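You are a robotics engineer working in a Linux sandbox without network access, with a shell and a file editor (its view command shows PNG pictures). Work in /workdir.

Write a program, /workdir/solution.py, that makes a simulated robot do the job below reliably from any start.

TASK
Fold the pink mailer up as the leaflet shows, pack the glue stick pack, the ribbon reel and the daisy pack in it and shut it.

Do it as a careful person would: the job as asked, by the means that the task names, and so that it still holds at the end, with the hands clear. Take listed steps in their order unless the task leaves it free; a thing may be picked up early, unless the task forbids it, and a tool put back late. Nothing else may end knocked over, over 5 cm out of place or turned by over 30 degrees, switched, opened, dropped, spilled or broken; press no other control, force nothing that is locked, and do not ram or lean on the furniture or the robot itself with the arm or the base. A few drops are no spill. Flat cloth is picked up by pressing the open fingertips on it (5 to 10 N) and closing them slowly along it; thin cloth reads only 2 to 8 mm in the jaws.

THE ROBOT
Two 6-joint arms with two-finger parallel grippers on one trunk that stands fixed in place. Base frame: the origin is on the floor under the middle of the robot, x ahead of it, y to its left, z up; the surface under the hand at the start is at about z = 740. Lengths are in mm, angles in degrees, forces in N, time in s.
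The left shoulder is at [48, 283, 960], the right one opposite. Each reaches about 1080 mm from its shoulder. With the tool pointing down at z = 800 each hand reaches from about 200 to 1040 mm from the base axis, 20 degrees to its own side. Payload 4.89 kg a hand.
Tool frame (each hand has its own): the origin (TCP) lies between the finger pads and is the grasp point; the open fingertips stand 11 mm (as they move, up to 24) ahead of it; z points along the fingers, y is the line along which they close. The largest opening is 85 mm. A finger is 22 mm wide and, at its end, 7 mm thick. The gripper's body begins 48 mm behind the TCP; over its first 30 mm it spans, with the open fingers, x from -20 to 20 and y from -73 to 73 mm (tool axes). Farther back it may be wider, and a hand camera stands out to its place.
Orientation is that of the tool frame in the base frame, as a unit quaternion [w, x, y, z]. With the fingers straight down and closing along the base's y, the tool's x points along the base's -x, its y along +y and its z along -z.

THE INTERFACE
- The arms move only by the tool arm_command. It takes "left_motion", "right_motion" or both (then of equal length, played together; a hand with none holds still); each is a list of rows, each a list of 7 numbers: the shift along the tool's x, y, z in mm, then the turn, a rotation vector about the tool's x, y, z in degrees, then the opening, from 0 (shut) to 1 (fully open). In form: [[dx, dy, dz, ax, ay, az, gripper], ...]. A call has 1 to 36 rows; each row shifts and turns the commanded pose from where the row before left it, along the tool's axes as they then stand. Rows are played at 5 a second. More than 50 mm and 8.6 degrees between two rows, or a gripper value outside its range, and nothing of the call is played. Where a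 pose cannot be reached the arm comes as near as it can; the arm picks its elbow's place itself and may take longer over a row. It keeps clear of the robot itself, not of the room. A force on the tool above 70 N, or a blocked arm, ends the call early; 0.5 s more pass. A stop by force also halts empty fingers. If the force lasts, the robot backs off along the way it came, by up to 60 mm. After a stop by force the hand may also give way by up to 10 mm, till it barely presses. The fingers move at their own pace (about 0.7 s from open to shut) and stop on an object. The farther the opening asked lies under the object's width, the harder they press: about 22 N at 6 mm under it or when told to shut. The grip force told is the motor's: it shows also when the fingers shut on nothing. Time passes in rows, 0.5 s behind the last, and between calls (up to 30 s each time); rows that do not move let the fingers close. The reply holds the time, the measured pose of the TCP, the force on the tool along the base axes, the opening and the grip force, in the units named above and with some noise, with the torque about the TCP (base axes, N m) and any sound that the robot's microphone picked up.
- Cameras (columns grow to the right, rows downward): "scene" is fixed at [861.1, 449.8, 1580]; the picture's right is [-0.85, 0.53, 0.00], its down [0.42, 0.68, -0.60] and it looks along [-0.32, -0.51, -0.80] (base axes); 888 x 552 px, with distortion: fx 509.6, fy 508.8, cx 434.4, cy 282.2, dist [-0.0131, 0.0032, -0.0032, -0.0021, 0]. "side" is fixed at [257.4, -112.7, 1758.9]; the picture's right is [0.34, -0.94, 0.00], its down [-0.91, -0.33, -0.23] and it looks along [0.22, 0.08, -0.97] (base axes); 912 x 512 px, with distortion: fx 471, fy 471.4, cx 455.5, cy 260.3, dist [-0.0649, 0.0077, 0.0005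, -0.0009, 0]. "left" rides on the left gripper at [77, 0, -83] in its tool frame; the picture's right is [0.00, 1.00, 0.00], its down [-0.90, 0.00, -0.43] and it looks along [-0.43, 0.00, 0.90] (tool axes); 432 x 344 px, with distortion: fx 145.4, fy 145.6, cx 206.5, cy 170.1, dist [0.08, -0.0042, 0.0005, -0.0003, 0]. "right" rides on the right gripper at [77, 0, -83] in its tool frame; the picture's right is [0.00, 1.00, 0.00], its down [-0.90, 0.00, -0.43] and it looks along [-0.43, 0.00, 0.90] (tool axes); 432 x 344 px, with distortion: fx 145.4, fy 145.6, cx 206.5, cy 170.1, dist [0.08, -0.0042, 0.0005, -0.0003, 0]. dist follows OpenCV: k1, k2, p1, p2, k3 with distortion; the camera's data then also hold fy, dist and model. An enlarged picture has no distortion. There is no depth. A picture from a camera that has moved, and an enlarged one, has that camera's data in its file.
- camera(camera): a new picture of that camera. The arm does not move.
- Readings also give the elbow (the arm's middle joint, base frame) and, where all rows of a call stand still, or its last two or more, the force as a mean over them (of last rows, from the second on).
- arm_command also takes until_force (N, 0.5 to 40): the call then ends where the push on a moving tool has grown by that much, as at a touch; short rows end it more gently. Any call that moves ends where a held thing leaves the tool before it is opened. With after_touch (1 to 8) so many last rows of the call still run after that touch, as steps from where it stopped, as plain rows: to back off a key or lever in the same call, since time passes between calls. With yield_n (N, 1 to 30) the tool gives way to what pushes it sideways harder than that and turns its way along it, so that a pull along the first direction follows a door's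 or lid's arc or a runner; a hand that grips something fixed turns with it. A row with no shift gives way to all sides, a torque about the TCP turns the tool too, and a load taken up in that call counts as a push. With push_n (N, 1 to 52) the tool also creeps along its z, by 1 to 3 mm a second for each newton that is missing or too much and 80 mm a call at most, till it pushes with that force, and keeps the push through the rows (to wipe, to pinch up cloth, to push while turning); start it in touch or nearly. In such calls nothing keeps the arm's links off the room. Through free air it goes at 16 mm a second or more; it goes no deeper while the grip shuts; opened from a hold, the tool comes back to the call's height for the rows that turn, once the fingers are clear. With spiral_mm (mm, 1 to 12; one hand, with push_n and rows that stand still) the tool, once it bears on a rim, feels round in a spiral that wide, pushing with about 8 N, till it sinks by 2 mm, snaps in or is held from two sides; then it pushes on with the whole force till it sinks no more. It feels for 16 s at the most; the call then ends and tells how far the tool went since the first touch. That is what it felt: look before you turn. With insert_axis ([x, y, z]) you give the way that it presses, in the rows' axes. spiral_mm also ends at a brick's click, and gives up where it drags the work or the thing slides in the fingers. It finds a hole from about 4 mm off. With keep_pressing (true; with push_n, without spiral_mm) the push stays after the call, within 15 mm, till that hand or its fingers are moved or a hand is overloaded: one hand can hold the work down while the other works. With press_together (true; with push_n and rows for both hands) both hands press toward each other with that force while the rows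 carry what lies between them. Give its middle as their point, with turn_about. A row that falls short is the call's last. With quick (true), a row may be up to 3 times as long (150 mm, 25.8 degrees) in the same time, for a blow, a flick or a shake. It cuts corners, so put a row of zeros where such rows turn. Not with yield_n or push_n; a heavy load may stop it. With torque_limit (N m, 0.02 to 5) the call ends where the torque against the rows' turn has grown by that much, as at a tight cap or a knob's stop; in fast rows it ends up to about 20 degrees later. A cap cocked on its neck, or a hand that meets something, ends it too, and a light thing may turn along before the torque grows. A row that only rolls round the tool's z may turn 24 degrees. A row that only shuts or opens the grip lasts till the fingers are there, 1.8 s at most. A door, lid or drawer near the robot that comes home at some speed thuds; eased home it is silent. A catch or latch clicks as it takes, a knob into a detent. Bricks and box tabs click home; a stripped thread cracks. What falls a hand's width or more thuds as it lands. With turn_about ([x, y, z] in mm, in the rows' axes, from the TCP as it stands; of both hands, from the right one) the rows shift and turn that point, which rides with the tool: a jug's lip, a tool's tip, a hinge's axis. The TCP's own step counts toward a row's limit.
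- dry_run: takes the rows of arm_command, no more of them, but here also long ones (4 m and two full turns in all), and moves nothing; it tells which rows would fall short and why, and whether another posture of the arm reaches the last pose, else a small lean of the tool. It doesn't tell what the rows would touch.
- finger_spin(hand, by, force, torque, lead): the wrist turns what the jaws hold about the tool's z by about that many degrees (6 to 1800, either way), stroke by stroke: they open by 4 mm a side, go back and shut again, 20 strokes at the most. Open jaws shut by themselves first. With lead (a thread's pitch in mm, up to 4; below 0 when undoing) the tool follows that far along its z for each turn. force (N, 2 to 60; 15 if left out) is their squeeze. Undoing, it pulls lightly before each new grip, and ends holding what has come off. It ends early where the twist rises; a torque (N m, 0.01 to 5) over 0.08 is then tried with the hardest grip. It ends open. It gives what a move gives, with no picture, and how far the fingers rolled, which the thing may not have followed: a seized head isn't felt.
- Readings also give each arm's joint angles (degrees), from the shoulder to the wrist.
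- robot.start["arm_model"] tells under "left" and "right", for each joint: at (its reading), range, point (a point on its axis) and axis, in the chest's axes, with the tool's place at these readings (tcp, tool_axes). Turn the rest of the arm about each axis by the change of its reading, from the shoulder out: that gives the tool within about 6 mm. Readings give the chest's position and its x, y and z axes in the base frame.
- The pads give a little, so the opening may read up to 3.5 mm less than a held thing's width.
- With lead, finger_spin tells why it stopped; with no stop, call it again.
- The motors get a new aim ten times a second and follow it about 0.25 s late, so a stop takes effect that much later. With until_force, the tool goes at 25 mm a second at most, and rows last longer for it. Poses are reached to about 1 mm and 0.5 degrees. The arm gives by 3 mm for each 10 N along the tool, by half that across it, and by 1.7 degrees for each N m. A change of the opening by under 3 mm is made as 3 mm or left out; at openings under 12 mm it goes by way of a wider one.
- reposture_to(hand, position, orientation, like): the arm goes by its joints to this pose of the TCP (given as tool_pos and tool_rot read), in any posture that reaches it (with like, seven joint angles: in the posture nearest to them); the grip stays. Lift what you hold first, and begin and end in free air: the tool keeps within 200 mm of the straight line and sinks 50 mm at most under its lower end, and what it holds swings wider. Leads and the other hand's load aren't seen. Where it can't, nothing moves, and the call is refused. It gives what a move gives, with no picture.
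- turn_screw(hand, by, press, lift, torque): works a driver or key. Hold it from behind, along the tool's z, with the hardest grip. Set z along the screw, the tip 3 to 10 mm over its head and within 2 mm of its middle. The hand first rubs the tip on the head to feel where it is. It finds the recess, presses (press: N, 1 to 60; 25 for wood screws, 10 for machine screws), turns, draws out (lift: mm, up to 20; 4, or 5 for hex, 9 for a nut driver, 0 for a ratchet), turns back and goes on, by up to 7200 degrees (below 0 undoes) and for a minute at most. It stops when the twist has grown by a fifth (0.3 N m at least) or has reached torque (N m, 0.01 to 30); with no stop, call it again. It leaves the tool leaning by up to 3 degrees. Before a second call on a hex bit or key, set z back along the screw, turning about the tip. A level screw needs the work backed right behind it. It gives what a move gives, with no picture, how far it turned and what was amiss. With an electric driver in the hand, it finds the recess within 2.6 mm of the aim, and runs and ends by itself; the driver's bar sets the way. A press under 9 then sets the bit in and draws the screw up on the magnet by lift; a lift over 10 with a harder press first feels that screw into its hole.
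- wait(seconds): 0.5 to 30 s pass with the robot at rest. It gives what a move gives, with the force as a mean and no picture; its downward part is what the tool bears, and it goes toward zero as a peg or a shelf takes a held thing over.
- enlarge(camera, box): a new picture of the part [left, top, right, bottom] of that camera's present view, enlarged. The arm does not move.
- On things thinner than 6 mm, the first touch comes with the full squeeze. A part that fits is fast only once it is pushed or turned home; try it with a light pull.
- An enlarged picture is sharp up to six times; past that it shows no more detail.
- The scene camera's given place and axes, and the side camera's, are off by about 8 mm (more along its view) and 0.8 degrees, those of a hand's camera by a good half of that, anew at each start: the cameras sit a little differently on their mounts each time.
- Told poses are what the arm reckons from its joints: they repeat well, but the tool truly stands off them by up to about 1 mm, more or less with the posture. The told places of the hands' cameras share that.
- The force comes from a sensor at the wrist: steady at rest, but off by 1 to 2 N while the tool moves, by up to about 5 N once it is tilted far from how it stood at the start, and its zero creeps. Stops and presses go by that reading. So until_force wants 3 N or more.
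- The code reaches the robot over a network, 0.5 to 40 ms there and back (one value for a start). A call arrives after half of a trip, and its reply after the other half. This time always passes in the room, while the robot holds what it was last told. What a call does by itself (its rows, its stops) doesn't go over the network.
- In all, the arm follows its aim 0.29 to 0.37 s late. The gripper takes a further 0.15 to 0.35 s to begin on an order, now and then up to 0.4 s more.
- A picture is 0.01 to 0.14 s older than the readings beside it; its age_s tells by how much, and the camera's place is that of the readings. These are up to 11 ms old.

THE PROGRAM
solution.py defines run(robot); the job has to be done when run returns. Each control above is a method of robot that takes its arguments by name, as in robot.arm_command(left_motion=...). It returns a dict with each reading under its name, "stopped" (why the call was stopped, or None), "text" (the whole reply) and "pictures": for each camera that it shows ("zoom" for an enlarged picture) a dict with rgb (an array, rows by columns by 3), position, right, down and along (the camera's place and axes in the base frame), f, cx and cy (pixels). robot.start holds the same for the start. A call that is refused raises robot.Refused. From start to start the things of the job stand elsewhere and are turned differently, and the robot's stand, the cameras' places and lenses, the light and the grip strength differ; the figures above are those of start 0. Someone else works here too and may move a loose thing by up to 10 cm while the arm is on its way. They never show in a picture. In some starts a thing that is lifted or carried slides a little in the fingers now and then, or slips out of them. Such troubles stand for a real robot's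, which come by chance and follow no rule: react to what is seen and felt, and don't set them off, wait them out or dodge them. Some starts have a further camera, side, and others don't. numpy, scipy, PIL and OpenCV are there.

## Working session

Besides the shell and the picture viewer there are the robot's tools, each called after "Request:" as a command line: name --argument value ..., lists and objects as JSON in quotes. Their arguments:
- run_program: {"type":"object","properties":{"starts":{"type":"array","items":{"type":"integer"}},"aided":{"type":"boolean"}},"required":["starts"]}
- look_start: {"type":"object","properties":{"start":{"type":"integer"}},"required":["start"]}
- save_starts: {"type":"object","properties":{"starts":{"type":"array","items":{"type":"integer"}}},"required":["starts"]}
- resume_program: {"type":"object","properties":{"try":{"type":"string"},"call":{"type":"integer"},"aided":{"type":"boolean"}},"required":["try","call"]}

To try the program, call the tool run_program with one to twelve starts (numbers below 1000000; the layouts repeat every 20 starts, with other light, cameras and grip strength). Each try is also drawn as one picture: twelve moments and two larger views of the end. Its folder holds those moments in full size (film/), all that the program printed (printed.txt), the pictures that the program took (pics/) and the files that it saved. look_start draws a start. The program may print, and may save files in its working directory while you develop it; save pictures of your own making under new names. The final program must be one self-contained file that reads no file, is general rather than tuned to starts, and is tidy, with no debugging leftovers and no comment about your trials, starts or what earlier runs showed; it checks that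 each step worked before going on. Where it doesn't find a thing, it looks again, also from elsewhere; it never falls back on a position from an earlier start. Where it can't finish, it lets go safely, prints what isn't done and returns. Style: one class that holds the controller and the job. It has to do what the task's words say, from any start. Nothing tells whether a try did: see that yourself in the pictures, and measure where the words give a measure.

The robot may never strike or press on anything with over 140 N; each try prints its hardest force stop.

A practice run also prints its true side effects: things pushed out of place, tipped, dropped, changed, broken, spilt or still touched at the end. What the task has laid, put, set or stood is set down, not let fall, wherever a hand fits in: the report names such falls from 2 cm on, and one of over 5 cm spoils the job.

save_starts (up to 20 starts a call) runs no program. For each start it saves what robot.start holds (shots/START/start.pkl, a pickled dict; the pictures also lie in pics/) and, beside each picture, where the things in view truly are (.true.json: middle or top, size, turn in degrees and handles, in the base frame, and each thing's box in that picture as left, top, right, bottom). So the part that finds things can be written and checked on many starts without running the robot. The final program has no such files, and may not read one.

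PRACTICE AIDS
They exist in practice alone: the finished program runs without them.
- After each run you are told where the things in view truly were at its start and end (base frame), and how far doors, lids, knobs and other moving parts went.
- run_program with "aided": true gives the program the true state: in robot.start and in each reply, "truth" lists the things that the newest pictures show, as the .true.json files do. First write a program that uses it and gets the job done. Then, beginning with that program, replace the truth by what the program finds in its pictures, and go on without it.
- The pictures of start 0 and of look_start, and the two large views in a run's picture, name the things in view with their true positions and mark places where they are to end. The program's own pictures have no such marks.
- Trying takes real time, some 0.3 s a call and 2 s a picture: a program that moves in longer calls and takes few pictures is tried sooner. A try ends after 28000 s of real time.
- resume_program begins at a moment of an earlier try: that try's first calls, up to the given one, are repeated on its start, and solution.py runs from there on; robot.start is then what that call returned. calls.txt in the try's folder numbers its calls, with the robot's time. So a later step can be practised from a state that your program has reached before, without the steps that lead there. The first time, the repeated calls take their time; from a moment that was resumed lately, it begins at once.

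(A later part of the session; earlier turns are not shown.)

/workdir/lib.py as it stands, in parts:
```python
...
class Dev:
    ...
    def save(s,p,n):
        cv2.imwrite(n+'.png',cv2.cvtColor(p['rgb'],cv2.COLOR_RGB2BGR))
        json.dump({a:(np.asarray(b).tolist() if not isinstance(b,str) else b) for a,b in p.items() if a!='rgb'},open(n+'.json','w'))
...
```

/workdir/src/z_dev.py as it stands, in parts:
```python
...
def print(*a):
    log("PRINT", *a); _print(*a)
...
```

```bash
cd /workdir; sed -n 236,262p runs/056_start251/log.txt | cut -c1-230; echo; for d in runs/056_start* runs/049_start*; do echo "== $d"; grep -E "LOC shut:13(2|30)|tuck_flap|leave_wing" $d/log.txt | cut -c1-150 | sed -n '1p;5,7p;10,13p'; done | head -220
```

```text
[251] set_down:772 |r 33,1,28 w60.0 box -1,2,1,0d
[252] set_down:774 |r 34,1,117 w60.0 box -1,2,1,0d
[253] lay_in:885 |r 33,-19,155 w44.9 box -1,2,1,0d
[254] peek:825 |r -0,10,190 box -1,2,1,0d
  PEEK daisy pack (np.True_, np.False_) 6304 [1.6 0.3] g[-0. -0. 11.]y-180t0 r[-34.   1.  28.]y-153t0 d[35.  2. 28.]y89t0
[256] stand_by:933 |r 367,-139,236 box -1,2,1,0d
  LOC shut:1330 moved 0.2 pose [597.4  -7.5 -91.3] agree 559 0.96 {'lid': -24, 'flap': 92}  box -2,3,1,0d 2s
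[261] tuck_wings:1294 |l -156,114,192 w50.9 |r 155,114,193 w50.9 box -2,3,1,0d
[262] tuck_wings:1295 |l -124,84,126 w50.9 |r 124,84,125 w50.9 box -2,3,1,0d
[263] tuck_wings:1296 |l -125,84,125 w2.9 |r 124,84,126 w2.9 box -1,2,2,0d RLW=0
[264] tuck_wings:1299 |l -83,25,134 w3.1 |r 83,25,135 w3.1 box 2,2,2,1d L=-6 LLW=94 RLW=97
[265] tuck_wings:1301 |l -87,-17,88 F2,0,2 w3.1 |r 86,-18,86 F-2,1,3 w3.1 box 1,1,2,1d L=42 LLW=89 RLW=92
[266] leave_wing:1283 |r 87,-17,87 F1,3,3 w14.8 box 1,1,2,1d,t1 RLW=88
[267] leave_wing:1284 |r 88,-68,107 F1,2,3 w14.8 box 1,1,2,1d
[268] leave_wing:1285 |r 170,-89,169 w14.8 box 1,1,2,1d
[269] tuck_flap:1311 |r 0,-8,130 w66.8 box -0,-0,1,0d TF=60
[270] tuck_flap:1313 |r -0,-12,125 F1,-5,27 e10 w70.8 box -0,-0,2,0d L=44 TF=62
     ~ glue stick pack [604.0, -9.0, 751.0] 0
     ~ ribbon reel [606.0, 25.0, 768.0] 0
[271] leave_wing:1283 |l -88,-17,89 F-2,-2,-4 w14.8 box 0,18,1,0d L=56 TF=27
[272] leave_wing:1284 |l -88,-68,107 w14.8 box -3,15,1,3d L=52 TF=46
[273] leave_wing:1285 |l -171,-90,171 w14.8 box -3,16,1,3d TF=55
[274] stand_by:933 |l -375,-157,237 box -3,16,1,3d
[275] tuck_flap:1321 |r -0,-6,97 F-1,-2,4 w46.4 box -1,24,1,0d L=62 TF=90
[276] tuck_flap:1321 |r 0,-13,80 F-0,1,3 w46.4 box -1,28,1,0d L=74 TF=71
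[277] tuck_flap:1321 |r -0,-35,75 F0,1,3 w70.0 box -1,16,1,0d L=80 TF=56
[278] tuck_flap:1322 |r -0,-36,124 w69.6 box -1,14,1,0d L=57

== runs/056_start221
== runs/056_start222
  LOC shut:1330 moved 0.1 pose [596.5  -0.4 -91.4] agree 757 0.98 {'lid': -18, 'flap': 60}  box -0,2,1,0d 1s
[286] tuck_flap:1311 |l -0,-9,136 w76.3 box -0,2,2,0d
[287] tuck_flap:1313 |l 0,-14,122 F-1,0,5 w76.9 box 1,3,1,-1d
[288] leave_wing:1283 |r 87,-16,87 F1,2,-2 w14.8 box 1,3,1,-1d RLW=88
[292] tuck_flap:1321 |l 1,-5,99 F0,-4,8 e3 w47.2 box 0,5,1,0d L=51 TF=126
[293] tuck_flap:1321 |l 0,-12,82 F1,1,5 e3 w49.7 box 0,7,1,0d L=65 TF=120
[294] tuck_flap:1321 |l -0,-33,76 F-0,2,4 e2 w70.7 box 1,-2,1,0d L=76 TF=100
[295] tuck_flap:1322 |l 0,-36,124 w70.0 box 1,-2,1,0d
== runs/056_start226
  LOC shut:1330 moved 0.2 pose [602.9  -1.5 -92.1] agree 705 0.97 {'lid': -25, 'flap': 59}  box 0,2,1,1d 1s
[273] tuck_flap:1311 |l 0,-9,137 w79.2 box 1,4,3,0d,t1
[274] tuck_flap:1313 |l 0,-15,124 F0,4,2 e2 w77.7 box 1,2,2,1d,t1 TF=59
[275] leave_wing:1283 |r 88,-17,88 F-1,3,-3 w14.7 box 1,0,1,1d RLW=88
[279] tuck_flap:1321 |l 0,-6,99 F-0,-1,7 e3 w46.4 box 1,8,1,0d L=54 TF=123
[280] tuck_flap:1321 |l 0,-12,82 F-1,2,7 e3 w49.6 box 1,10,1,0d L=67 TF=115
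[281] tuck_flap:1321 |l -0,-34,76 F-0,2,4 e2 w70.3 box 1,0,1,0d L=78 TF=100
[282] tuck_flap:1322 |l -0,-36,125 w69.9 box 1,0,1,0d
== runs/056_start229
  LOC shut:1330 moved 0.2 pose [592.5  -0.3 -89.1] agree 1111 0.98 {'lid': -23, 'flap': 63}  box -1,3,1,0d 2s
[270] tuck_flap:1311 |l -1,-8,135 w77.2 box -1,5,3,-1d,t1
[271] tuck_flap:1313 |l 0,-14,122 w77.5 box -1,4,2,-1d,t1 TF=60
[272] leave_wing:1283 |r 87,-16,88 F-0,-3,2 w14.8 box -1,2,1,0d RLW=88
[276] tuck_flap:1321 |l 0,-5,99 F-0,-3,6 e3 w46.4 box -1,9,1,0d L=54 TF=122
[277] tuck_flap:1321 |l 0,-13,81 F-0,2,4 w49.6 box -1,11,1,0d L=68 TF=113
[278] tuck_flap:1321 |l 0,-34,75 w70.4 box -1,2,1,-1d L=78 TF=100
[279] tuck_flap:1322 |l -0,-36,124 w70.0 box -1,2,1,-1d
== runs/056_start231
  LOC shut:1330 moved 0.1 pose [598.3  -1.2 -90.1] agree 838 1.00 {'lid': -22, 'flap': 55}  box -1,2,1,0d 1s
[347] tuck_flap:1311 |r -1,-9,137 w79.0 box -0,3,2,0d,t1
[348] tuck_flap:1313 |r -0,-15,124 w79.4 box -0,3,2,0d
[349] leave_wing:1283 |l -87,-17,87 w14.8 box -0,1,1,0d LLW=88
[353] tuck_flap:1321 |r -0,-6,99 F-1,-3,5 e3 w47.5 box 1,7,1,0d L=52 TF=124
[354] tuck_flap:1321 |r -0,-12,82 F-1,1,6 e3 w47.1 box 1,8,1,0d L=66
[355] tuck_flap:1321 |r 0,-34,77 F-1,2,3 e3 w70.3 box 1,-2,1,-1d L=76 TF=100
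[356] tuck_flap:1322 |r 0,-36,124 w69.5 box 1,-3,1,-1d
== runs/056_start234
  LOC shut:1330 moved 0.1 pose [594.1  -2.3 -89.8] agree 909 0.99 {'lid': -24, 'flap': 55}  box 1,2,1,-0d 1s
[256] tuck_flap:1311 |l -1,-8,136 w79.2 box -0,2,2,-0d
[257] tuck_flap:1313 |l 1,-15,124 F1,2,2 w79.6 box -0,2,2,-0d
[258] leave_wing:1283 |r 87,-16,88 w14.8 box -0,1,1,-0d RLW=88
[262] tuck_flap:1321 |l 1,-5,98 F-0,-2,5 e2 w48.0 box -0,5,1,-0d L=52 TF=125
[263] tuck_flap:1321 |l 0,-12,83 F-1,1,5 e3 w51.2 box -0,7,1,-0d L=64 TF=117
[264] tuck_flap:1321 |l 0,-34,76 F-0,2,4 w70.4 box 1,-2,1,-0d L=77 TF=100
[265] tuck_flap:1322 |l 0,-36,125 w69.6 box 1,-3,1,-0d
== runs/056_start235
  LOC shut:1330 moved 0.1 pose [597.3  -0.3 -90.4] agree 896 0.98 {'lid': -23, 'flap': 55}  box -0,2,1,0d 1s
[257] tuck_flap:1311 |l 0,-8,137 w79.2 box -0,5,2,-1d,t1
[258] tuck_flap:1313 |l -0,-15,125 F-1,2,4 w79.7 box -0,4,2,-1d
[259] leave_wing:1283 |r 87,-16,88 w14.9 box -0,2,1,-1d RLW=88
[263] tuck_flap:1321 |l 0,-6,99 F-1,-2,6 e3 w47.3 box -0,7,1,0d L=53 TF=124
[264] tuck_flap:1321 |l 0,-13,82 F-0,2,5 e2 w49.7 box -0,9,1,0d L=66 TF=117
[265] tuck_flap:1321 |l 0,-35,77 F-1,3,5 e2 w70.1 box -0,-2,1,-1d L=76 TF=100
[266] tuck_flap:1322 |l -0,-36,124 w69.1 box -0,-2,1,0d
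== runs/056_start236
== runs/056_start237
  LOC shut:1330 moved 0.3 pose [598.5   1.2 -89.6] agree 1020 0.98 {'lid': -22, 'flap': 59}  box 1,1,1,-0d 1s
[317] tuck_flap:1311 |r -0,-8,137 w79.2 box -1,4,2,1d,t1
[318] tuck_flap:1313 |r 0,-14,122 w79.6 box 0,3,2,1d
[319] leave_wing:1283 |l -87,-17,87 w14.8 box 0,1,1,-0d LLW=88 TF=60
[323] tuck_flap:1321 |r 0,-4,98 F0,2,4 e2 w48.5 box 0,5,1,1d L=50 TF=127
[324] tuck_flap:1321 |r -0,-11,82 F-1,3,6 e3 w48.5 box -1,5,1,-0d L=64
[325] tuck_flap:1321 |r -0,-34,76 F-0,2,4 w71.2 box 0,-4,1,-0d L=76 TF=100
[326] tuck_flap:1322 |r 0,-35,124 w70.4 box 0,-4,1,-0d
== runs/056_start238
  LOC shut:1330 moved 0.0 pose [596.4   2.9 -90.2] agree 1017 0.99 {'lid': -21, 'flap': 58}  box 1,2,1,0d 1s
[273] tuck_flap:1311 |r -1,-8,137 w79.6 box -0,5,2,0d,t1 LLW=90
[274] tuck_flap:1313 |r 1,-15,123 w77.6 box -0,3,2,0d
[275] leave_wing:1283 |l -87,-16,88 w14.8 box -0,2,1,-1d LLW=88
[279] tuck_flap:1321 |r 0,-6,99 F-2,-2,5 e3 w47.2 box -0,5,1,-1d L=51 TF=126
[280] tuck_flap:1321 |r 0,-13,82 F-1,0,4 w50.0 box -0,6,1,-1d L=64 TF=121
[281] tuck_flap:1321 |r 1,-35,77 F0,2,2 e3 w70.8 box -0,-2,1,-1d L=75 TF=101
[282] tuck_flap:1322 |r -0,-36,125 w70.0 box -0,-3,1,-1d
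== runs/056_start239
  LOC shut:1330 moved 0.1 pose [616.2  -0.3 -89.5] agree 996 1.00 {'lid': -20, 'flap': 58}  box -0,1,1,-0d 2s
[354] tuck_flap:1311 |r 1,-8,137 w79.5 box -0,2,2,-0d
[355] tuck_flap:1313 |r -0,-15,123 w79.5 box -0,2,2,1d
[356] leave_wing:1283 |l -88,-18,87 w14.9 box -0,1,2,1d LLW=88 TF=59
[360] tuck_flap:1321 |r -1,-6,101 F0,-4,9 e5 w44.6 box -1,5,1,-0d L=52 TF=126
[361] tuck_flap:1321 |r -1,-12,83 F-1,1,6 e4 w48.5 box -1,9,1,-0d L=65 TF=117
[362] tuck_flap:1321 |r -0,-35,77 F-0,2,4 e2 w70.0 box -1,-1,1,-0d L=76 TF=101
[363] tuck_flap:1322 |r -0,-36,125 w69.6 box -1,-2,1,-0d
== runs/056_start251
  LOC shut:1330 moved 0.2 pose [597.4  -7.5 -91.3] agree 559 0.96 {'lid': -24, 'flap': 92}  box -2,3,1,0d 2s
[269] tuck_flap:1311 |r 0,-8,130 w66.8 box -0,-0,1,0d TF=60
[270] tuck_flap:1313 |r -0,-12,125 F1,-5,27 e10 w70.8 box -0,-0,2,0d L=44 TF=62
[271] leave_wing:1283 |l -88,-17,89 F-2,-2,-4 w14.8 box 0,18,1,0d L=56 TF=27
[275] tuck_flap:1321 |r -0,-6,97 F-1,-2,4 w46.4 box -1,24,1,0d L=62 TF=90
[276] tuck_flap:1321 |r 0,-13,80 F-0,1,3 w46.4 box -1,28,1,0d L=74 TF=71
[277] tuck_flap:1321 |r -0,-35,75 F0,1,3 w70.0 box -1,16,1,0d L=80 TF=56
[278] tuck_flap:1322 |r -0,-36,124 w69.6 box -1,14,1,0d L=57
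== runs/049_start220
[253] leave_wing:1181 |l -86,-17,87 w14.8 box -0,5,3,-0d,t2 L=41 RLW=91
[257] tuck_flap:1211 |l -0,-14,123 F1,3,3 e2 w77.6 box -0,4,3,-0d,t1 TF=58
[258] leave_wing:1181 |r 87,-16,87 w14.8 box -1,1,1,1d RLW=88
[259] leave_wing:1182 |r 87,-68,107 w14.8 box -1,1,1,1d
[263] tuck_flap:1219 |l -0,-12,82 F0,1,6 e2 w50.4 box -0,9,1,-0d L=66 TF=116
[264] tuck_flap:1219 |l -0,-34,76 F0,1,5 w70.3 box -0,-1,1,-0d L=77 TF=100
[265] tuck_flap:1220 |l -0,-35,125 w70.0 box -0,-1,1,-0d
== runs/049_start221
[372] leave_wing:1181 |r 87,-16,87 F-0,-4,2 w14.8 box -0,5,3,0d,t2 L=41
[376] tuck_flap:1211 |r 0,-14,124 F1,3,4 e3 w77.2 box -1,4,3,0d,t1
[377] leave_wing:1181 |l -87,-17,88 w14.8 box -0,2,1,0d LLW=88
[378] leave_wing:1182 |l -88,-67,108 w14.8 box -0,2,1,0d
[382] tuck_flap:1219 |r -0,-12,82 F1,0,4 e2 w49.6 box -0,11,1,0d L=67 TF=112
[383] tuck_flap:1219 |r 0,-34,77 F1,2,4 e2 w70.4 box -0,1,1,-1d L=77 TF=100
[384] tuck_flap:1220 |r -0,-35,125 w70.0 box -0,1,1,-1d
== runs/049_start223
[273] leave_wing:1181 |r 86,-16,87 w14.8 box 0,3,2,-0d,t1 RLW=88
[277] tuck_flap:1211 |r 0,-15,123 w77.1 box 0,3,2,-0d,t1
[278] leave_wing:1181 |l -87,-17,86 w14.8 box 1,1,1,-0d LLW=88
[279] leave_wing:1182 |l -87,-67,106 w14.8 box 1,1,2,-0d
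[283] tuck_flap:1219 |r 0,-12,82 F-0,1,5 e2 w49.1 box 0,13,1,-0d L=68 TF=109
[284] tuck_flap:1219 |r 1,-35,76 F1,2,3 w70.4 box 0,3,1,-0d L=78 TF=99
[285] tuck_flap:1220 |r 1,-36,125 w70.0 box 0,3,1,-0d
== runs/049_start224
[266] leave_wing:1181 |r 87,-17,86 w14.8 box -0,1,3,-0d,t1 L=41 RLW=88
[270] tuck_flap:1211 |r 0,-15,123 w79.7 box -0,1,3,-0d,t1
[271] leave_wing:1181 |l -88,-17,88 w14.8 box 1,0,1,-0d LLW=88 TF=60
[272] leave_wing:1182 |l -88,-68,108 F1,0,-3 w14.8 box 1,0,1,-0d
[276] tuck_flap:1219 |r -0,-12,82 F2,1,4 e2 w49.6 box 1,9,1,-0d L=66 TF=114
[277] tuck_flap:1219 |r 0,-35,76 F1,2,3 w70.4 box -0,0,1,-0d L=76 TF=101
[278] tuck_flap:1220 |r -0,-36,125 w69.6 box -0,-1,1,-0d
== runs/049_start225
[252] leave_wing:1181 |r 86,-16,88 F-2,-3,2 w14.7 box 0,4,2,-0d RLW=88
[256] tuck_flap:1211 |r 0,-14,124 F-0,1,3 w80.5 box 0,4,1,1d
[257] leave_wing:1181 |l -87,-16,88 w14.7 box 0,4,1,-0d LLW=88
[258] leave_wing:1182 |l -86,-67,109 w14.7 box 0,4,1,-0d
[262] tuck_flap:1219 |r -0,-4,100 F1,-2,9 e4 w46.0 box 0,11,1,-0d TF=121
[263] tuck_flap:1219 |r -1,-11,81 F-1,1,5 e2 w50.4 box -1,13,1,-0d L=68 TF=111
[264] tuck_flap:1219 |r -0,-34,76 F1,2,4 e2 w69.9 box -1,2,1,-0d L=78 TF=100
[265] tuck_flap:1220 |r 1,-36,124 w69.2 box -1,1,1,-0d
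== runs/049_start226
== runs/049_start227
[247] leave_wing:1181 |r 86,-16,87 w14.8 box -0,2,2,0d RLW=88
[251] tuck_flap:1211 |r -1,-15,122 w76.8 box -0,2,2,0d
[252] leave_wing:1181 |l -87,-16,87 F2,-1,-3 w14.8 box -0,2,1,0d LLW=88
[253] leave_wing:1182 |l -87,-67,108 F3,-1,-3 w14.8 box -0,2,1,0d
[257] tuck_flap:1219 |r -1,-12,83 F0,2,7 e4 w47.6 box -0,3,1,-1d L=62
[258] tuck_flap:1219 |r -1,-34,77 F-1,1,5 e3 w70.5 box 1,-6,1,-1d L=73 TF=102
[259] tuck_flap:1220 |r -1,-36,125 w69.5 box 1,-7,1,-1d
== runs/049_start228
[266] leave_wing:1181 |l -87,-16,87 w14.7 box 0,6,3,1d,t1 LLW=88 RLW=91
[270] tuck_flap:1211 |l -0,-14,125 F1,2,3 w80.0 box -1,4,2,1d
[271] leave_wing:1181 |r 86,-15,87 w14.7 box -1,3,1,1d L=41 RLW=88
[272] leave_wing:1182 |r 87,-67,108 w14.7 box -1,3,1,1d
[276] tuck_flap:1219 |l -0,-12,82 F-0,-0,5 w49.3 box -1,13,1,1d L=68 TF=109
[277] tuck_flap:1219 |l -0,-35,75 F1,2,3 w70.1 box -1,2,1,1d L=78 TF=99
[278] tuck_flap:1220 |l -0,-36,124 w69.6 box -1,2,1,1d
== runs/049_start230
[255] leave_wing:1181 |r 86,-17,87 F1,4,-2 w14.9 box -0,3,2,-1d,t1 RLW=88
[259] tuck_flap:1211 |r 0,-14,123 F-1,-1,5 w77.5 box -0,4,2,0d
[260] leave_wing:1181 |l -86,-15,88 w14.9 box -0,3,1,0d LLW=88
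[261] leave_wing:1182 |l -86,-67,107 w14.9 box -0,3,1,0d
[265] tuck_flap:1219 |r 0,-12,82 F-1,2,5 e2 w48.0 box 1,10,1,-1d L=68 TF=117
[266] tuck_flap:1219 |r -0,-35,76 F-1,1,3 w70.1 box -0,0,1,0d L=78 TF=100
[267] tuck_flap:1220 |r 0,-36,124 w69.1 box -0,0,1,0d
== runs/049_start231
== runs/049_start232
[285] leave_wing:1181 |r 86,-16,87 F1,3,0 w14.8 box -1,2,2,-0d,t1 LLW=91 RLW=88
[289] tuck_flap:1211 |r -0,-15,125 w81.2 box 0,2,2,-0d
[290] leave_wing:1181 |l -87,-18,88 F-3,-1,1 w14.8 box 0,0,1,-0d L=41 LLW=88
[291] leave_wing:1182 |l -87,-69,109 F-3,-0,1 w14.8 box 0,0,1,-0d
[295] tuck_flap:1219 |r -0,-12,83 F1,-1,9 e3 w48.8 box 1,5,1,-0d L=65 TF=123
[296] tuck_flap:1219 |r -0,-34,76 F0,2,4 e2 w69.7 box 1,-5,1,-0d L=77 TF=100
[297] tuck_flap:1220 |r 0,-36,123 w69.1 box 1,-6,1,-0d
== runs/049_start233
[260] leave_wing:1181 |r 87,-16,87 w14.8 box -0,3,2,-0d,t1 RLW=88
[264] tuck_flap:1211 |r 0,-15,127 F-2,2,2 w82.1 box -0,3,2,-0d,t1
[265] leave_wing:1181 |l -87,-17,88 F-0,4,-0 w14.8 box -0,-0,1,-0d L=41 LLW=88
[266] leave_wing:1182 |l -88,-68,108 F0,4,-0 w14.8 box -0,-0,1,-0d
[270] tuck_flap:1219 |r -0,-11,83 F0,1,6 e3 w50.0 box -0,9,1,-0d L=65 TF=116
[271] tuck_flap:1219 |r -0,-35,76 F-1,2,3 w70.0 box -2,-1,1,-0d L=78 TF=100
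[272] tuck_flap:1220 |r -0,-36,124 w69.7 box -2,-2,1,-0d
```

```bash
cd /workdir; cat mkres.py src/x_res.py build.sh; sed -n 1,75p src/a_geo.py; ls runs/056_start221 runs/056_start221/film
```

```text
"""mkres.py run call 'code': a dev build that resumes with the state known at that call"""
import sys,pickle,glob,subprocess,re,numpy as np
d=glob.glob(f'/workdir/runs/{sys.argv[1]}')[0]; n=int(sys.argv[2]); S=pickle.load(open(d+'/shots.pkl','rb'))
s=[x for x in S if x['n']>n]; s=s[0] if s else S[-1]; E={x['name']:x['error'].tolist() for x in S}
L=''.join(open(f).read() for f in sorted(glob.glob('/workdir/runs/*_'+d.split('_')[-1]+'/log.txt'))); m=re.search(r'SURVEY \[(.*?)\] (\S+) (\S+)',L); yaw=float(m.group(1).split()[2])
holder='right' if abs((yaw+180)%360-180)<90 else 'left'
G={k:[*v['centre'][:2],v['yaw']] for k,v in s['truth'].items() if k in('glue stick pack','ribbon reel','daisy pack')}
code=f'''

def run(robot):
    j = MailerJob(robot)
    j.errors = {{k: np.array(v) for k, v in {E}.items()}}
    j.pose = np.array({s['pose'].tolist()}); j.angles = { {k:float(v) for k,v in s['angles'].items()} }
    j.near, j.far = {m.group(2)}, {m.group(3)}; j.holder = "{holder}"; j.helper = OTHER[j.holder]
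    j.goods = {{k: np.array(v, float) for k, v in {G}.items()}}
    j.free = grid(np.arange(j.near+75,j.far-60,15),np.arange(-515,600,15),0).reshape(-1,3)[:,:2]
    for h in SIDE:
        if j.width(h) < 11: j.aim[h] = (*j.aim[h][:2], 0.0)
'''+''.join('    '+l+'\n' for l in sys.argv[3].split('\n'))
open('/workdir/src/x_res.py','w').write(code); subprocess.run(['/workdir/build.sh','dev','x_res.py'])


def run(robot):
    j = MailerJob(robot)
    j.errors = {k: np.array(v) for k, v in {'scene': [0.7768212550675739, -17.506883001016046, 0.8557094414559675, 0.5412550088610781, -0.6132276330941467, -1.3021805270081115], 'right': [0.5393234530619976, 0.9878441255949562, 0.9677681901861186, -0.25150459201054, 0.034690189783253805, 0.35848644899903226], 'left': [-5.088485954804529, 2.0635077590146667, -3.1858779118918497, -0.334505713980638, 0.03522717390000477, 0.5002023476410735], 'side': [2.5559250023530677, 13.947431700250396, -3.6756220238704365, -0.5371170505758224, 0.21561805178610083, -0.3935446330063622]}.items()}
    j.pose = np.array([596.3309671912633, -0.5329922495025096, -89.87350529084466]); j.angles = {'front': 90.0, 'back': 85.33438314811681, 'left back ear': 88.0, 'right back ear': 88.0, 'right front ear': 88.0, 'right outer': 90.0, 'right top': 90.0, 'right inner': 90.0, 'left front ear': 88.0, 'left outer': 90.0, 'left top': 90.0, 'left inner': 90.0, 'lid': -24.0, 'flap': 56.0}
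    j.near, j.far = 360.0, 839.0; j.holder = "left"; j.helper = OTHER[j.holder]
    j.goods = {k: np.array(v, float) for k, v in {'glue stick pack': [723.0, 340.0, -33.0], 'ribbon reel': [589.0, -455.0, 112.0], 'daisy pack': [443.0, -308.0, 139.0]}.items()}
    j.free = grid(np.arange(j.near+75,j.far-60,15),np.arange(-515,600,15),0).reshape(-1,3)[:,:2]
    for h in SIDE:
        if j.width(h) < 11: j.aim[h] = (*j.aim[h][:2], 0.0)
    plan = [("g",58),("r",112),("r",100),("r",25),("d",115),("d",98),("d",80)]
    plain = j.move
    def move(paths, step=40, turn=8, hold=0, **options):
        if j.carried and step == 49 and turn == 8 and plan and plan[0][0] == j.carried[1][0]:
            hand, name, _ = j.carried; x0 = plan.pop(0)[1]
            if x0 is not None:
                side, closed, wide = -SIDE[hand], j.aim[hand][2], (GOODS[name][1] + 12) / STROKE
                p, axes, _ = paths[hand][0]; d = rot(Z, j.pose[2]) @ X * side
                def at(x, o): return p + d * (x - 180), axes, o
                plain({hand: at(x0 + 135, closed)}); c = j.carried; j.carried = None
                plain({hand: [at(x0 + 45 * k, closed if k > 0 else wide) for k in (2, 1, 0, -1)]}, 49, hold=3)
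                plain({hand: j.shifted(hand, opening=closed)}, hold=3); j.carried = c
                print("DROP", x0, j.goods_state()); raise RuntimeError("emulated slip")
        return plain(paths, step, turn, hold, **options)
    j.move = move
    for name in GOODS: j.attempt(lambda: j.pack(name), "lid")
    j.stand_by(); j.look(); print("PACKED", j.goods_state())
    j.attempt(j.shut, "lid", "flap", "left wing", "right wing"); print("SHUT", j.goods_state())
#!/bin/bash
# build.sh final | dev [extra]
cd /workdir/src
if [ "$1" = final ]; then cat a_geo.py b_vis.py c_goods.py d_ctl.py e_job.py f_run.py > ../solution.py
else cat a_geo.py b_vis.py $(ls c_goods.py 2>/dev/null) d_ctl.py $(ls e_job.py 2>/dev/null) z_dev.py ${2:-f_run.py} > ../solution.py; fi
cd ..; python3 -m py_compile solution.py && wc -l solution.py
"""Folds the pink mailer, packs the three goods into it and shuts it.

Mailer frame: the origin is on the table under the middle of the base panel, X runs along the
base's length, Y toward the lid and Z up.  A pose is (x, y, yaw) in the robot's base frame.
Lengths are in mm, angles in degrees.
"""
import re
from functools import partial

import cv2
import numpy as np
from scipy.optimize import least_squares
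from scipy.spatial import cKDTree
from scipy.spatial.transform import Rotation

X, Y, Z = np.eye(3)
TABLE = 740.0
SIDE = {"left": 1, "right": -1}
OTHER = {"left": "right", "right": "left"}
STROKE = 85.0
FIRST_JOINT = np.array([60.0, 420.0])      # of the left arm; the right one mirrors it
GOODS = {"glue stick pack": (105, 46, 16), "ribbon reel": (52, 52, 18), "daisy pack": (55, 55, 18)}
AREA_IN_BOX = {"glue stick pack": 1800, "ribbon reel": 1300, "daisy pack": 3100}    # the daisies' with the reel's
GOOD_MATCH = 0.75
GRIP_HEIGHT = 7.0                          # of the fingertips over a thing's underside
UPRIGHT_REACH = 860.0                      # from the first joint, with the fingers straight down
LID_HINGE = np.array([0, 56.5, 64.5])
LID_LENGTH = 109.6
CREASE_RANGES = {"front": (-8, 100), "back": (-8, 106), "outer": (-8, 100),
                 "lid": (-48, 94), "flap": (-8, 100), "wing": (-8, 100)}
AROUND = ((1, 0), (0, 1), (-1, 0), (0, -1))


# ---------------------------------------------------------------- geometry

def sin(angle):
    return np.sin(np.radians(angle))


def cos(angle):
    return np.cos(np.radians(angle))


def wrap(angle):
    return (angle + 180) % 360 - 180


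def unit(v):
    return np.asarray(v, float) / np.linalg.norm(v)


def rot(axis, angle):
    return Rotation.from_rotvec(unit(axis) * np.radians(angle)).as_matrix()


def frame(z, x):
    """Tool axes with the fingers along z and the camera toward x."""
    z = unit(z)
    x = unit(x - z * (x @ z))
    return np.column_stack([x, np.cross(z, x), z])


def lean(toward, angle, camera):
    """Tool axes for fingers that point down, with the body leaning toward a level direction."""
    return frame(-Z * cos(angle) - unit(toward) * sin(angle), camera)


def finger_reach(opening):
    """How far the fingertips stand ahead of the TCP."""
    def swing(half):
        return np.sqrt(57.15 ** 2 - (half - 5.1) ** 2)
    return 11 + 0.95 * (swing(STROKE * opening / 2) - swing(STROKE / 2))


def against(point, normal, axes, half=5.0):
runs/056_start221:
calls.txt
film
film.png
log.txt
pics
printed.txt
shots.pkl
solution.py

runs/056_start221/film:
00_0s.png
01_24s.png
02_46s.png
03_63s.png
04_86s.png
05_106s.png
06_141s.png
07_170s.png
08_221s.png
09_263s.png
10_298s.png
11_330s.png
```

```bash
cd /workdir; sed -n 76,213p src/a_geo.py; sed -n '/fold_side:1171/,$p' runs/056_start221/log.txt | cut -c1-200 | head -20; sed -n '/fold_side:1171/,$p' runs/056_start236/log.txt | cut -c1-200 | head -14
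```

```text
    """Where the shut fingertips' middle is when they just touch a plane from its normal's side."""
    return point + normal * (11 * abs(normal @ axes[:, 0]) + half * abs(normal @ axes[:, 1]))


def unrolled(hand, position, z):
    """Tool axes at a TCP position and finger direction with the last joint at zero."""
    w = (position - 242 * z)[:2] - FIRST_JOINT * [1, SIDE[hand]]
    a = np.arctan2(w[1], w[0]) + SIDE[hand] * np.arcsin(min(1, 134 / np.linalg.norm(w)))
    return frame(z, np.cross([-np.sin(a), np.cos(a), 0], z))


def roll_of(hand, position, axes):
    local = unrolled(hand, position, axes[:, 2]).T @ axes
    return np.degrees(np.arctan2(local[1, 0], local[0, 0]))


def steps_between(start, end, step, turn):
    angle = np.degrees(Rotation.from_matrix(start[1].T @ end[1]).magnitude())
    return int(np.ceil(max(np.linalg.norm(end[0] - start[0]) / step, angle / turn, 1)))


def straight(start, end, count):
    """Waypoints in even steps from one waypoint to another."""
    turn = Rotation.from_matrix(start[1].T @ end[1]).as_rotvec()
    return [(start[0] + (end[0] - start[0]) * t, start[1] @ Rotation.from_rotvec(turn * t).as_matrix(), end[2])
            for t in np.arange(1, count + 1) / count]


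def swung(hand, start, end):
    """Waypoints from one waypoint to another that roll the way the last joint allows."""
    first, last = roll_of(hand, *start[:2]), roll_of(hand, *end[:2])
    angle = abs(last - first) + np.degrees(np.arccos(np.clip(start[1][:, 2] @ end[1][:, 2], -1, 1)))
    count = int(np.ceil(max(np.linalg.norm(end[0] - start[0]) / 45, angle / 7.5, 1)))
    path = []
    for t in np.arange(1, count + 1) / count:
        position = start[0] + (end[0] - start[0]) * t
        axes = unrolled(hand, position, unit(start[1][:, 2] * (1 - t) + end[1][:, 2] * t))
        path.append((position, axes @ rot(Z, first + (last - first) * t), end[2]))
    return path


def command_rows(start, path):
    """The rows of arm_command that lead from one waypoint through others."""
    return [[float(v) for v in (*(a[1].T @ (b[0] - a[0])),
                                *Rotation.from_matrix(a[1].T @ b[1]).as_rotvec(degrees=True), b[2])]
            for a, b in zip([start] + path, path)]


def place(pose, points):
    """Points of the mailer's frame in the base frame."""
    return np.asarray(points, float) @ rot(Z, pose[2]).T + [pose[0], pose[1], TABLE]


def poses_between(start, end):
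    """Poses that take the mailer from one pose to another, turning about the blank's middle."""
    turn = wrap(end[2] - start[2])
    a, b = place(start, 60 * Y), place(end, 60 * Y)
    count = int(max(abs(turn) / 6, np.linalg.norm(b - a) / 25)) + 1
    poses = []
    for t in np.arange(1, count + 1) / count:
        yaw = start[2] + turn * t
        poses.append(np.r_[(a + (b - a) * t - rot(Z, yaw) @ (60 * Y))[:2], yaw])
    return poses


def stretch(hand, point):
    """Level distance of a point from the hand's first joint."""
    return np.linalg.norm(np.asarray(point)[..., :2] - FIRST_JOINT * [1, SIDE[hand]], axis=-1)


def along_lid(angle):
    """Direction from hinge to free edge of a panel that is turned forward from upright."""
    return np.array([0, -sin(angle), cos(angle)])


# ---------------------------------------------------------------- the mailer's panels

def mailer_panels():
    """For each panel: parent, a point and the axis of its crease, and its outline when flat."""
    def mirrored(half):
        return half + [(-x, y) for x, y in half[::-1]]

    notch = [(10 * cos(a), -119.4 + 10 * sin(a)) for a in (75, 45, 20, 0)]
    panels = {
        "base": (None, None, None, mirrored([(98.3, -56.5), (98.3, 56.5)])),
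        "front": ("base", (0, -56.5), -X, mirrored(notch + [(95, -119.4), (95, -56.5)])),
        "back": ("base", (0, 56.5), X, mirrored([(95, 56.5), (95, 119.4)])),
        "lid": ("back", (0, 119.4), X, mirrored([(87, 119.4), (87, 229)])),
        "flap": ("lid", (0, 229), X, mirrored([(82.5, 229), (82.5, 268), (76, 280), (64, 286)]))}
    ear = [(95, 59), (147, 59), (147, 102), (122, 116), (95, 117)]
    wing = [(87, 122), (101, 124), (121, 139.5), (134.5, 157), (140.6, 172), (140.6, 204), (87, 223)]
    sides = {
        "front ear": ("front", 95, [(x, -y) for x, y in ear]),
        "back ear": ("back", 95, ear),
        "outer": ("base", 98.3, [(98.3, -58), (161.3, -58), (161.3, 58), (98.3, 58)]),
        "top": ("{} outer", 161.3, [(161.3, -55), (168, -55), (168, 55), (161.3, 55)]),
        "inner": ("{} top", 168, [(168, -54), (229, -51), (229, 51), (168, 54)]),
        "wing": ("lid", 87, wing)}
    for hand, sign in SIDE.items():
        for name, (parent, crease, outline) in sides.items():
            panels[f"{hand} {name}"] = (parent.format(hand), (-sign * crease, 0), sign * Y,
                                        [(-sign * x, y) for x, y in outline])
    return panels


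def rim(outline, spacing):
    """Points along a polygon, with the outward normals there."""
    corners = np.array(outline, float)
    following = np.roll(corners, -1, 0)
    way = np.sign(np.sum(corners[:, 0] * following[:, 1] - corners[:, 1] * following[:, 0]))
    points, normals = [], []
    for a, b in zip(corners, following):
        count = max(1, round(np.linalg.norm(b - a) / spacing))
        points += [a + (b - a) * (i + 0.5) / count for i in range(count)]
        normals += [way * unit([b[1] - a[1], a[0] - b[0]])] * count
    return np.array(points), np.array(normals)


PANELS = mailer_panels()
RIMS = {name: rim(panel[3], 6) for name, panel in PANELS.items()}
PANEL_ENDS = np.cumsum([len(points) for points, _ in RIMS.values()])[:-1]


def mailer_rims(angles):
    """Rim points of all panels at these crease angles, their outward and their face normals."""
    frames, points, outward, faces = {}, [], [], []
    for name, (parent, crease, axis, _) in PANELS.items():
        turn, shift = np.eye(3), np.zeros(3)
        if parent:
            fold, centre = rot(axis, angles.get(name, 0)), np.array([*crease, 1.5])
            turn, shift = frames[parent]
            turn, shift = turn @ fold, shift + turn @ (centre - fold @ centre)
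        frames[name] = turn, shift
        flat, normals = RIMS[name]
        points.append(flat @ turn[:, :2].T + 1.5 * turn[:, 2] + shift)
        outward.append(normals @ turn[:, :2].T)
        faces.append(np.tile(turn[:, 2], (len(flat), 1)))
    return np.vstack(points), np.vstack(outward), np.vstack(faces)
[127] fold_side:1171 |l -92,-4,69 F-3,0,1 w42.8 box 2,0,2,0d,t1 LBE=91 LIW=11 LOW=90 LWT=23
[128] fold_side:1173 |l -78,-4,50 F-1,-1,5 w44.8 box 1,1,2,0d LIW=18 LWT=94
[129] seat_wall:1179 |l -83,-4,28 F7,-6,29 e13 w39.6 box 0,1,2,0d BW=86 LBE=89 LIW=63 LWT=98
[130] seat_wall:1182 |l -87,-4,28 F23,-5,26 e14 w40.4 box -3,1,2,0d
[131] seat_wall:1182 |l -88,-4,29 F21,-2,15 e10 w39.2 box -4,1,2,0d
[132] seat_wall:1182 |l -87,-5,11 F22,-3,16 e10 w51.6 box -6,1,2,0d
     * {'stopped in row 2 (left hand)': 'the held thing left the tool'}
[133] seat_wall:1182 |l -89,-6,20 F3,-1,0 w46.8 box -7,0,2,1d LIW=65
[134] seat_wall:1182 |l -91,-5,20 F14,-2,9 e6 w46.8 box -9,1,2,0d
PRINT Trouble: the left wall is not between the fingers
[135] let_go:1366 |l -91,-5,20 e6 w46.8 |r 46,-56,33 e3 w26.0 box -9,1,2,0d LWT=96
[136] let_go:1367 |l -96,-5,86 w46.8 |r 68,-56,100 w26.0 box -15,-0,67,0d
     * {'stopped in row 6 (left hand)': 'the held thing left the tool'}
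[137] stand_by:933 |l -187,-52,168 w9.2 |r 136,-76,159 box -88,-51,140,-5d,t9 BW=84 FW=82 LIW=111 LWT=69 ROW=-4
[138] stand_by:933 |l -372,-150,238 w9.2 |r 370,-145,238 box -269,-142,236,0d,t22
     * {'heard': 'thud'}
[139] look_around:633 |l -132,59,309 w85.2 |r 127,60,309 w84.8 box -275,-125,1,-8d BW=82 LIW=57 ROW=0
[144] look_around:636 |l -172,9,329 w85.2 |r 168,12,329 w84.8 box -275,-125,1,-8d
  LOC attempt:1386 moved FAIL pose [596.9  -1.9 -90.3] agree 1 0.00 {'left outer': 50, 'back': 88, 'front': 90}  box -275,-125,1,-8d 6s
PRINT Trouble: the mailer does not look as it should
[118] fold_side:1171 |r 92,-5,70 F6,0,4 w43.9 box -4,1,3,0d,t1 RBE=91 RIW=11 ROW=90 RWT=21
[119] fold_side:1173 |r 77,-5,50 F-0,0,4 e2 w45.4 box -4,1,2,0d RIW=16 RWT=95
[120] seat_wall:1179 |r 82,-5,24 F-12,-3,15 e9 w43.9 box -1,2,2,0d BW=86 RBE=89 RIW=63 RWT=98
[121] seat_wall:1182 |r 87,-6,22 F-24,-3,12 e10 w45.4 box 4,2,2,-1d,t1
[122] seat_wall:1182 |r 88,-6,29 F-19,-3,13 e9 w41.0 box 4,2,2,-1d
     * {'stopped in row 4 (right hand)': 'the held thing left the tool'}
[123] seat_wall:1182 |r 88,-7,9 F-23,-3,9 w54.0 box 5,1,2,-1d
[124] seat_wall:1182 |r 91,-6,8 F-14,-3,8 e5 w54.4 box 8,2,3,-1d,t1
     * {'stopped in row 2 (right hand)': 'the held thing left the tool'}
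[125] seat_wall:1182 |r 91,-6,18 w48.2 box 9,2,2,-1d
[126] seat_wall:1182 |r 93,-5,18 F-9,-1,4 e3 w48.2 box 10,3,2,-1d
PRINT Trouble: the right wall is not between the fingers
[127] let_go:1366 |l -43,-54,33 w25.9 |r 93,-5,18 e3 w47.9 box 11,2,2,-1d
[128] let_go:1367 |l -64,-56,100 w25.9 |r 95,-5,85 w47.9 box 13,2,69,-1d
```

```bash
cd /workdir; sed -n '126,137p' runs/056_start221/calls.txt | cut -c1-200; python3 mkres.py 056_start221 134 'from PIL import Image
def snap(tag):
    for n in j.errors:
        v = j.robot.camera(camera=n); p = v["pictures"][n]
        c = place(j.pose, [-90, 0, 40]) - np.array(p["position"])
        u = p["cx"] + p["f"] * (c @ p["right"]) / (c @ p["along"]); w = p["cy"] + p["f"] * (c @ p["down"]) / (c @ p["along"])
        r = 0.5 * p["f"] * 220 / (c @ p["along"]); H, W = p["rgb"].shape[:2]
        box = [int(max(0, u - r)), int(max(0, w - r)), int(min(W, u + r)), int(min(H, w + r))]
        try:
            z = j.robot.enlarge(camera=n, box=box)["pictures"]["zoom"]["rgb"]
            Image.fromarray(np.asarray(z, np.uint8)).save(f"z_{tag}_{n}.png")
        except Exception as e: print(n, e)
print(j.reading["text"][:1500])
snap("a")'
```

```text
126 266.2 s arm_command
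127 268.2 s arm_command
128 272.1 s arm_command
129 273.7 s arm_command
130 275.4 s arm_command
131 276.6 s arm_command
132 278.7 s arm_command
133 280.1 s arm_command
134 280.9 s arm_command
135 283.2 s arm_command
136 284.6 s arm_command
137 286.3 s arm_command
1522 solution.py
```

Request:
resume_program --try "056_start221" --call 134 --aided true

```text
start 221: the program ran to its end; ended at 282 s after 8 calls; force stops 0; side effects: kit box front is still touched; kit box left side is still touched; kit box left inner is still touched; picture: runs/057_start221/film.png
truly, at the start (base frame, mm): pink mailer middle [524.0, 143.0, 741.0], turned -74.0 degrees; glue stick pack middle [508.0, 498.0, 748.0], turned -107.0 degrees; pink mailer inside top [527.0, 145.0, 743.0], turned -74.0 degrees; ribbon reel middle [530.0, -367.0, 749.0], turned 21.0 degrees; daisy pack middle [440.0, -73.0, 749.0], turned -39.0 degrees; pink mailer right inner wall middle [579.0, -48.0, 741.0], turned to 0.0 degrees (shut 90.0, open 0.0); pink mailer right wall top middle [569.0, -15.0, 741.0], turned to 0.0 degrees (shut 90.0, open 0.0); pink mailer left inner wall middle [468.0, 335.0, 741.0], turned to 0.0 degrees (shut 90.0, open 0.0); pink mailer left back ear middle [574.0, 283.0, 741.0], turned to 0.0 degrees (shut 90.0, open 0.0); pink mailer left wall top middle [478.0, 302.0, 741.0], turned to 0.0 degrees (shut 90.0, open 0.0); pink mailer right front ear middle [474.0, 4.0, 741.0], turned to -0.0 degrees (shut 90.0, open 0.0); pink mailer right outer wall middle [560.0, 19.0, 741.0], turned to -0.0 degrees (shut 90.0, open 0.0); pink mailer left lid wing middle [661.0, 298.0, 741.0], turned to 0.0 degrees (shut 90.0, open 0.0); pink mailer left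 outer wall middle [488.0, 268.0, 741.0], turned to -0.0 degrees (shut 90.0, open 0.0); pink mailer right back ear middle [640.0, 52.0, 741.0], turned to 0.0 degrees (shut 90.0, open 0.0); pink mailer left front ear middle [407.0, 235.0, 741.0], turned to -0.0 degrees (shut 90.0, open 0.0)
truly, at the end (base frame, mm): pink mailer middle [598.0, 7.0, 742.0], turned -90.0 degrees; glue stick pack middle [508.0, 498.0, 748.0], turned -107.0 degrees; pink mailer inside top [602.0, 7.0, 743.0], turned -90.0 degrees; ribbon reel middle [483.0, -365.0, 749.0], turned 22.0 degrees; daisy pack middle [695.0, -336.0, 749.0], turned -42.0 degrees; pink mailer left inner wall middle [597.0, 90.0, 775.0], turned to 64.9 degrees (shut 90.0, open 0.0); pink mailer left outer wall middle [597.0, 106.0, 773.0], turned to 89.1 degrees (shut 90.0, open 0.0); pink mailer left wall top middle [597.0, 103.0, 804.0], turned to 96.6 degrees (shut 90.0, open 0.0); pink mailer left front ear middle [565.0, 102.0, 772.0], turned to 89.4 degrees (shut 90.0, open 0.0); pink mailer right front ear middle [542.0, -113.0, 772.0], turned to -0.0 degrees (shut 90.0, open 0.0); pink mailer front wall middle [541.0, 7.0, 773.0], turned to 89.0 degrees (shut 90.0, open 0.0); pink mailer back wall middle [657.0, 8.0, 773.0], turned to 86.0 degrees (shut 90.0, open 0.0); pink mailer right outer wall middle [599.0, -123.0, 742.0], turned to 0.6 degrees (shut 90.0, open 0.0); pink mailer left lid wing middle [662.0, 118.0, 859.0], turned to 0.1 degrees (shut 90.0, open 0.0); pink mailer right wall top middle [599.0, -157.0, 743.0], turned to 0.0 degrees (shut 90.0, open 0.0); pink mailer lid middle [663.0, 8.0, 859.0], turned to -0.1 degrees (shut 90.0, open 0.0)
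truly, parts that move: pink mailer right inner wall turns from 90 (shut) to 0 (open) degrees: 0 at the start, 0 to 0 on the way, -0 at the end; pink mailer right wall top turns from 90 (shut) to 0 (open) degrees: 0 at the start, 0 to 0 on the way, 0 at the end; pink mailer left inner wall turns from 90 (shut) to 0 (open) degrees: 0 at the start, 0 to 64.9 on the way, 64.9 at the end; pink mailer left back ear turns from 90 (shut) to 0 (open) degrees: 0 at the start, -55.4 to 160.6 on the way, 89.4 at the end; pink mailer left wall top turns from 90 (shut) to 0 (open) degrees: 0 at the start, 0 to 98.2 on the way, 96.6 at the end; pink mailer right front ear turns from 90 (shut) to 0 (open) degrees: -0 at the start, -0 to -0 on the way, -0 at the end; pink mailer right outer wall turns from 90 (shut) to 0 (open) degrees: -0 at the start, -0 to 1.5 on the way, 0.6 at the end; pink mailer left lid wing turns from 90 (shut) to 0 (open) degrees: 0 at the start, 0 to 0.1 on the way, 0.1 at the end
t: 280.9
left_tool_pos: [592.1, 89.4, 780.8]
left_tool_rot: [0.001, 0.0, 1.0, -0.004]
left_contact_force: [-2.2, -14.3, 8.6]
left_moment: [0.17, -0.13, 0.19]
left_width: 46.8
left_finger_force: 20.3
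left_joint angles: [19.3, 34.9, 0.0, 102.1, 137.2, 89.5, 19.3]
left_elbow: [287.2, 333.1, 1309.0]
right_tool_pos: [540.5, -53.9, 795.7]
right_tool_rot: [-0.092, 0.698, 0.703, 0.1]
right_contact_force: [2.2, 10.5, -2.9]
right_moment: [-0.12, -0.08, -0.02]
right_width: 2.8
right_finger_force: 27.8
right_joint angles: [18.5, 29.6, 0.0, 112.7, 148.0, 75.4, 108.7]
right_elbow: [256.9, -347.0, 1329.0]
left joints allow a turn about the tool's z of: [190.0, -150.0]
chest position: [-0.1, -0.0, 960.0]
chest axes: [[1.0, 0.0, 0.0001], [0.0, 1.0, 0.0], [-0.0001, 0.0, 1.0]]
```

```bash
cd /workdir/runs/057_start221; python3 -c "
from PIL import Image
import glob
fs=sorted(glob.glob('z_a_*.png')); print(fs)
ims=[Image.open(f).convert('RGB') for f in fs]; ims=[i.resize((int(i.width*600/i.height),600)) for i in ims]
W=max(i.width for i in ims); o=Image.new('RGB',(2*W,1200))
for k,i in enumerate(ims): o.paste(i,((k%2)*W,(k//2)*600))
o.save('/workdir/m.png')"
```

```text
['z_a_left.png', 'z_a_right.png', 'z_a_scene.png', 'z_a_side.png']
```

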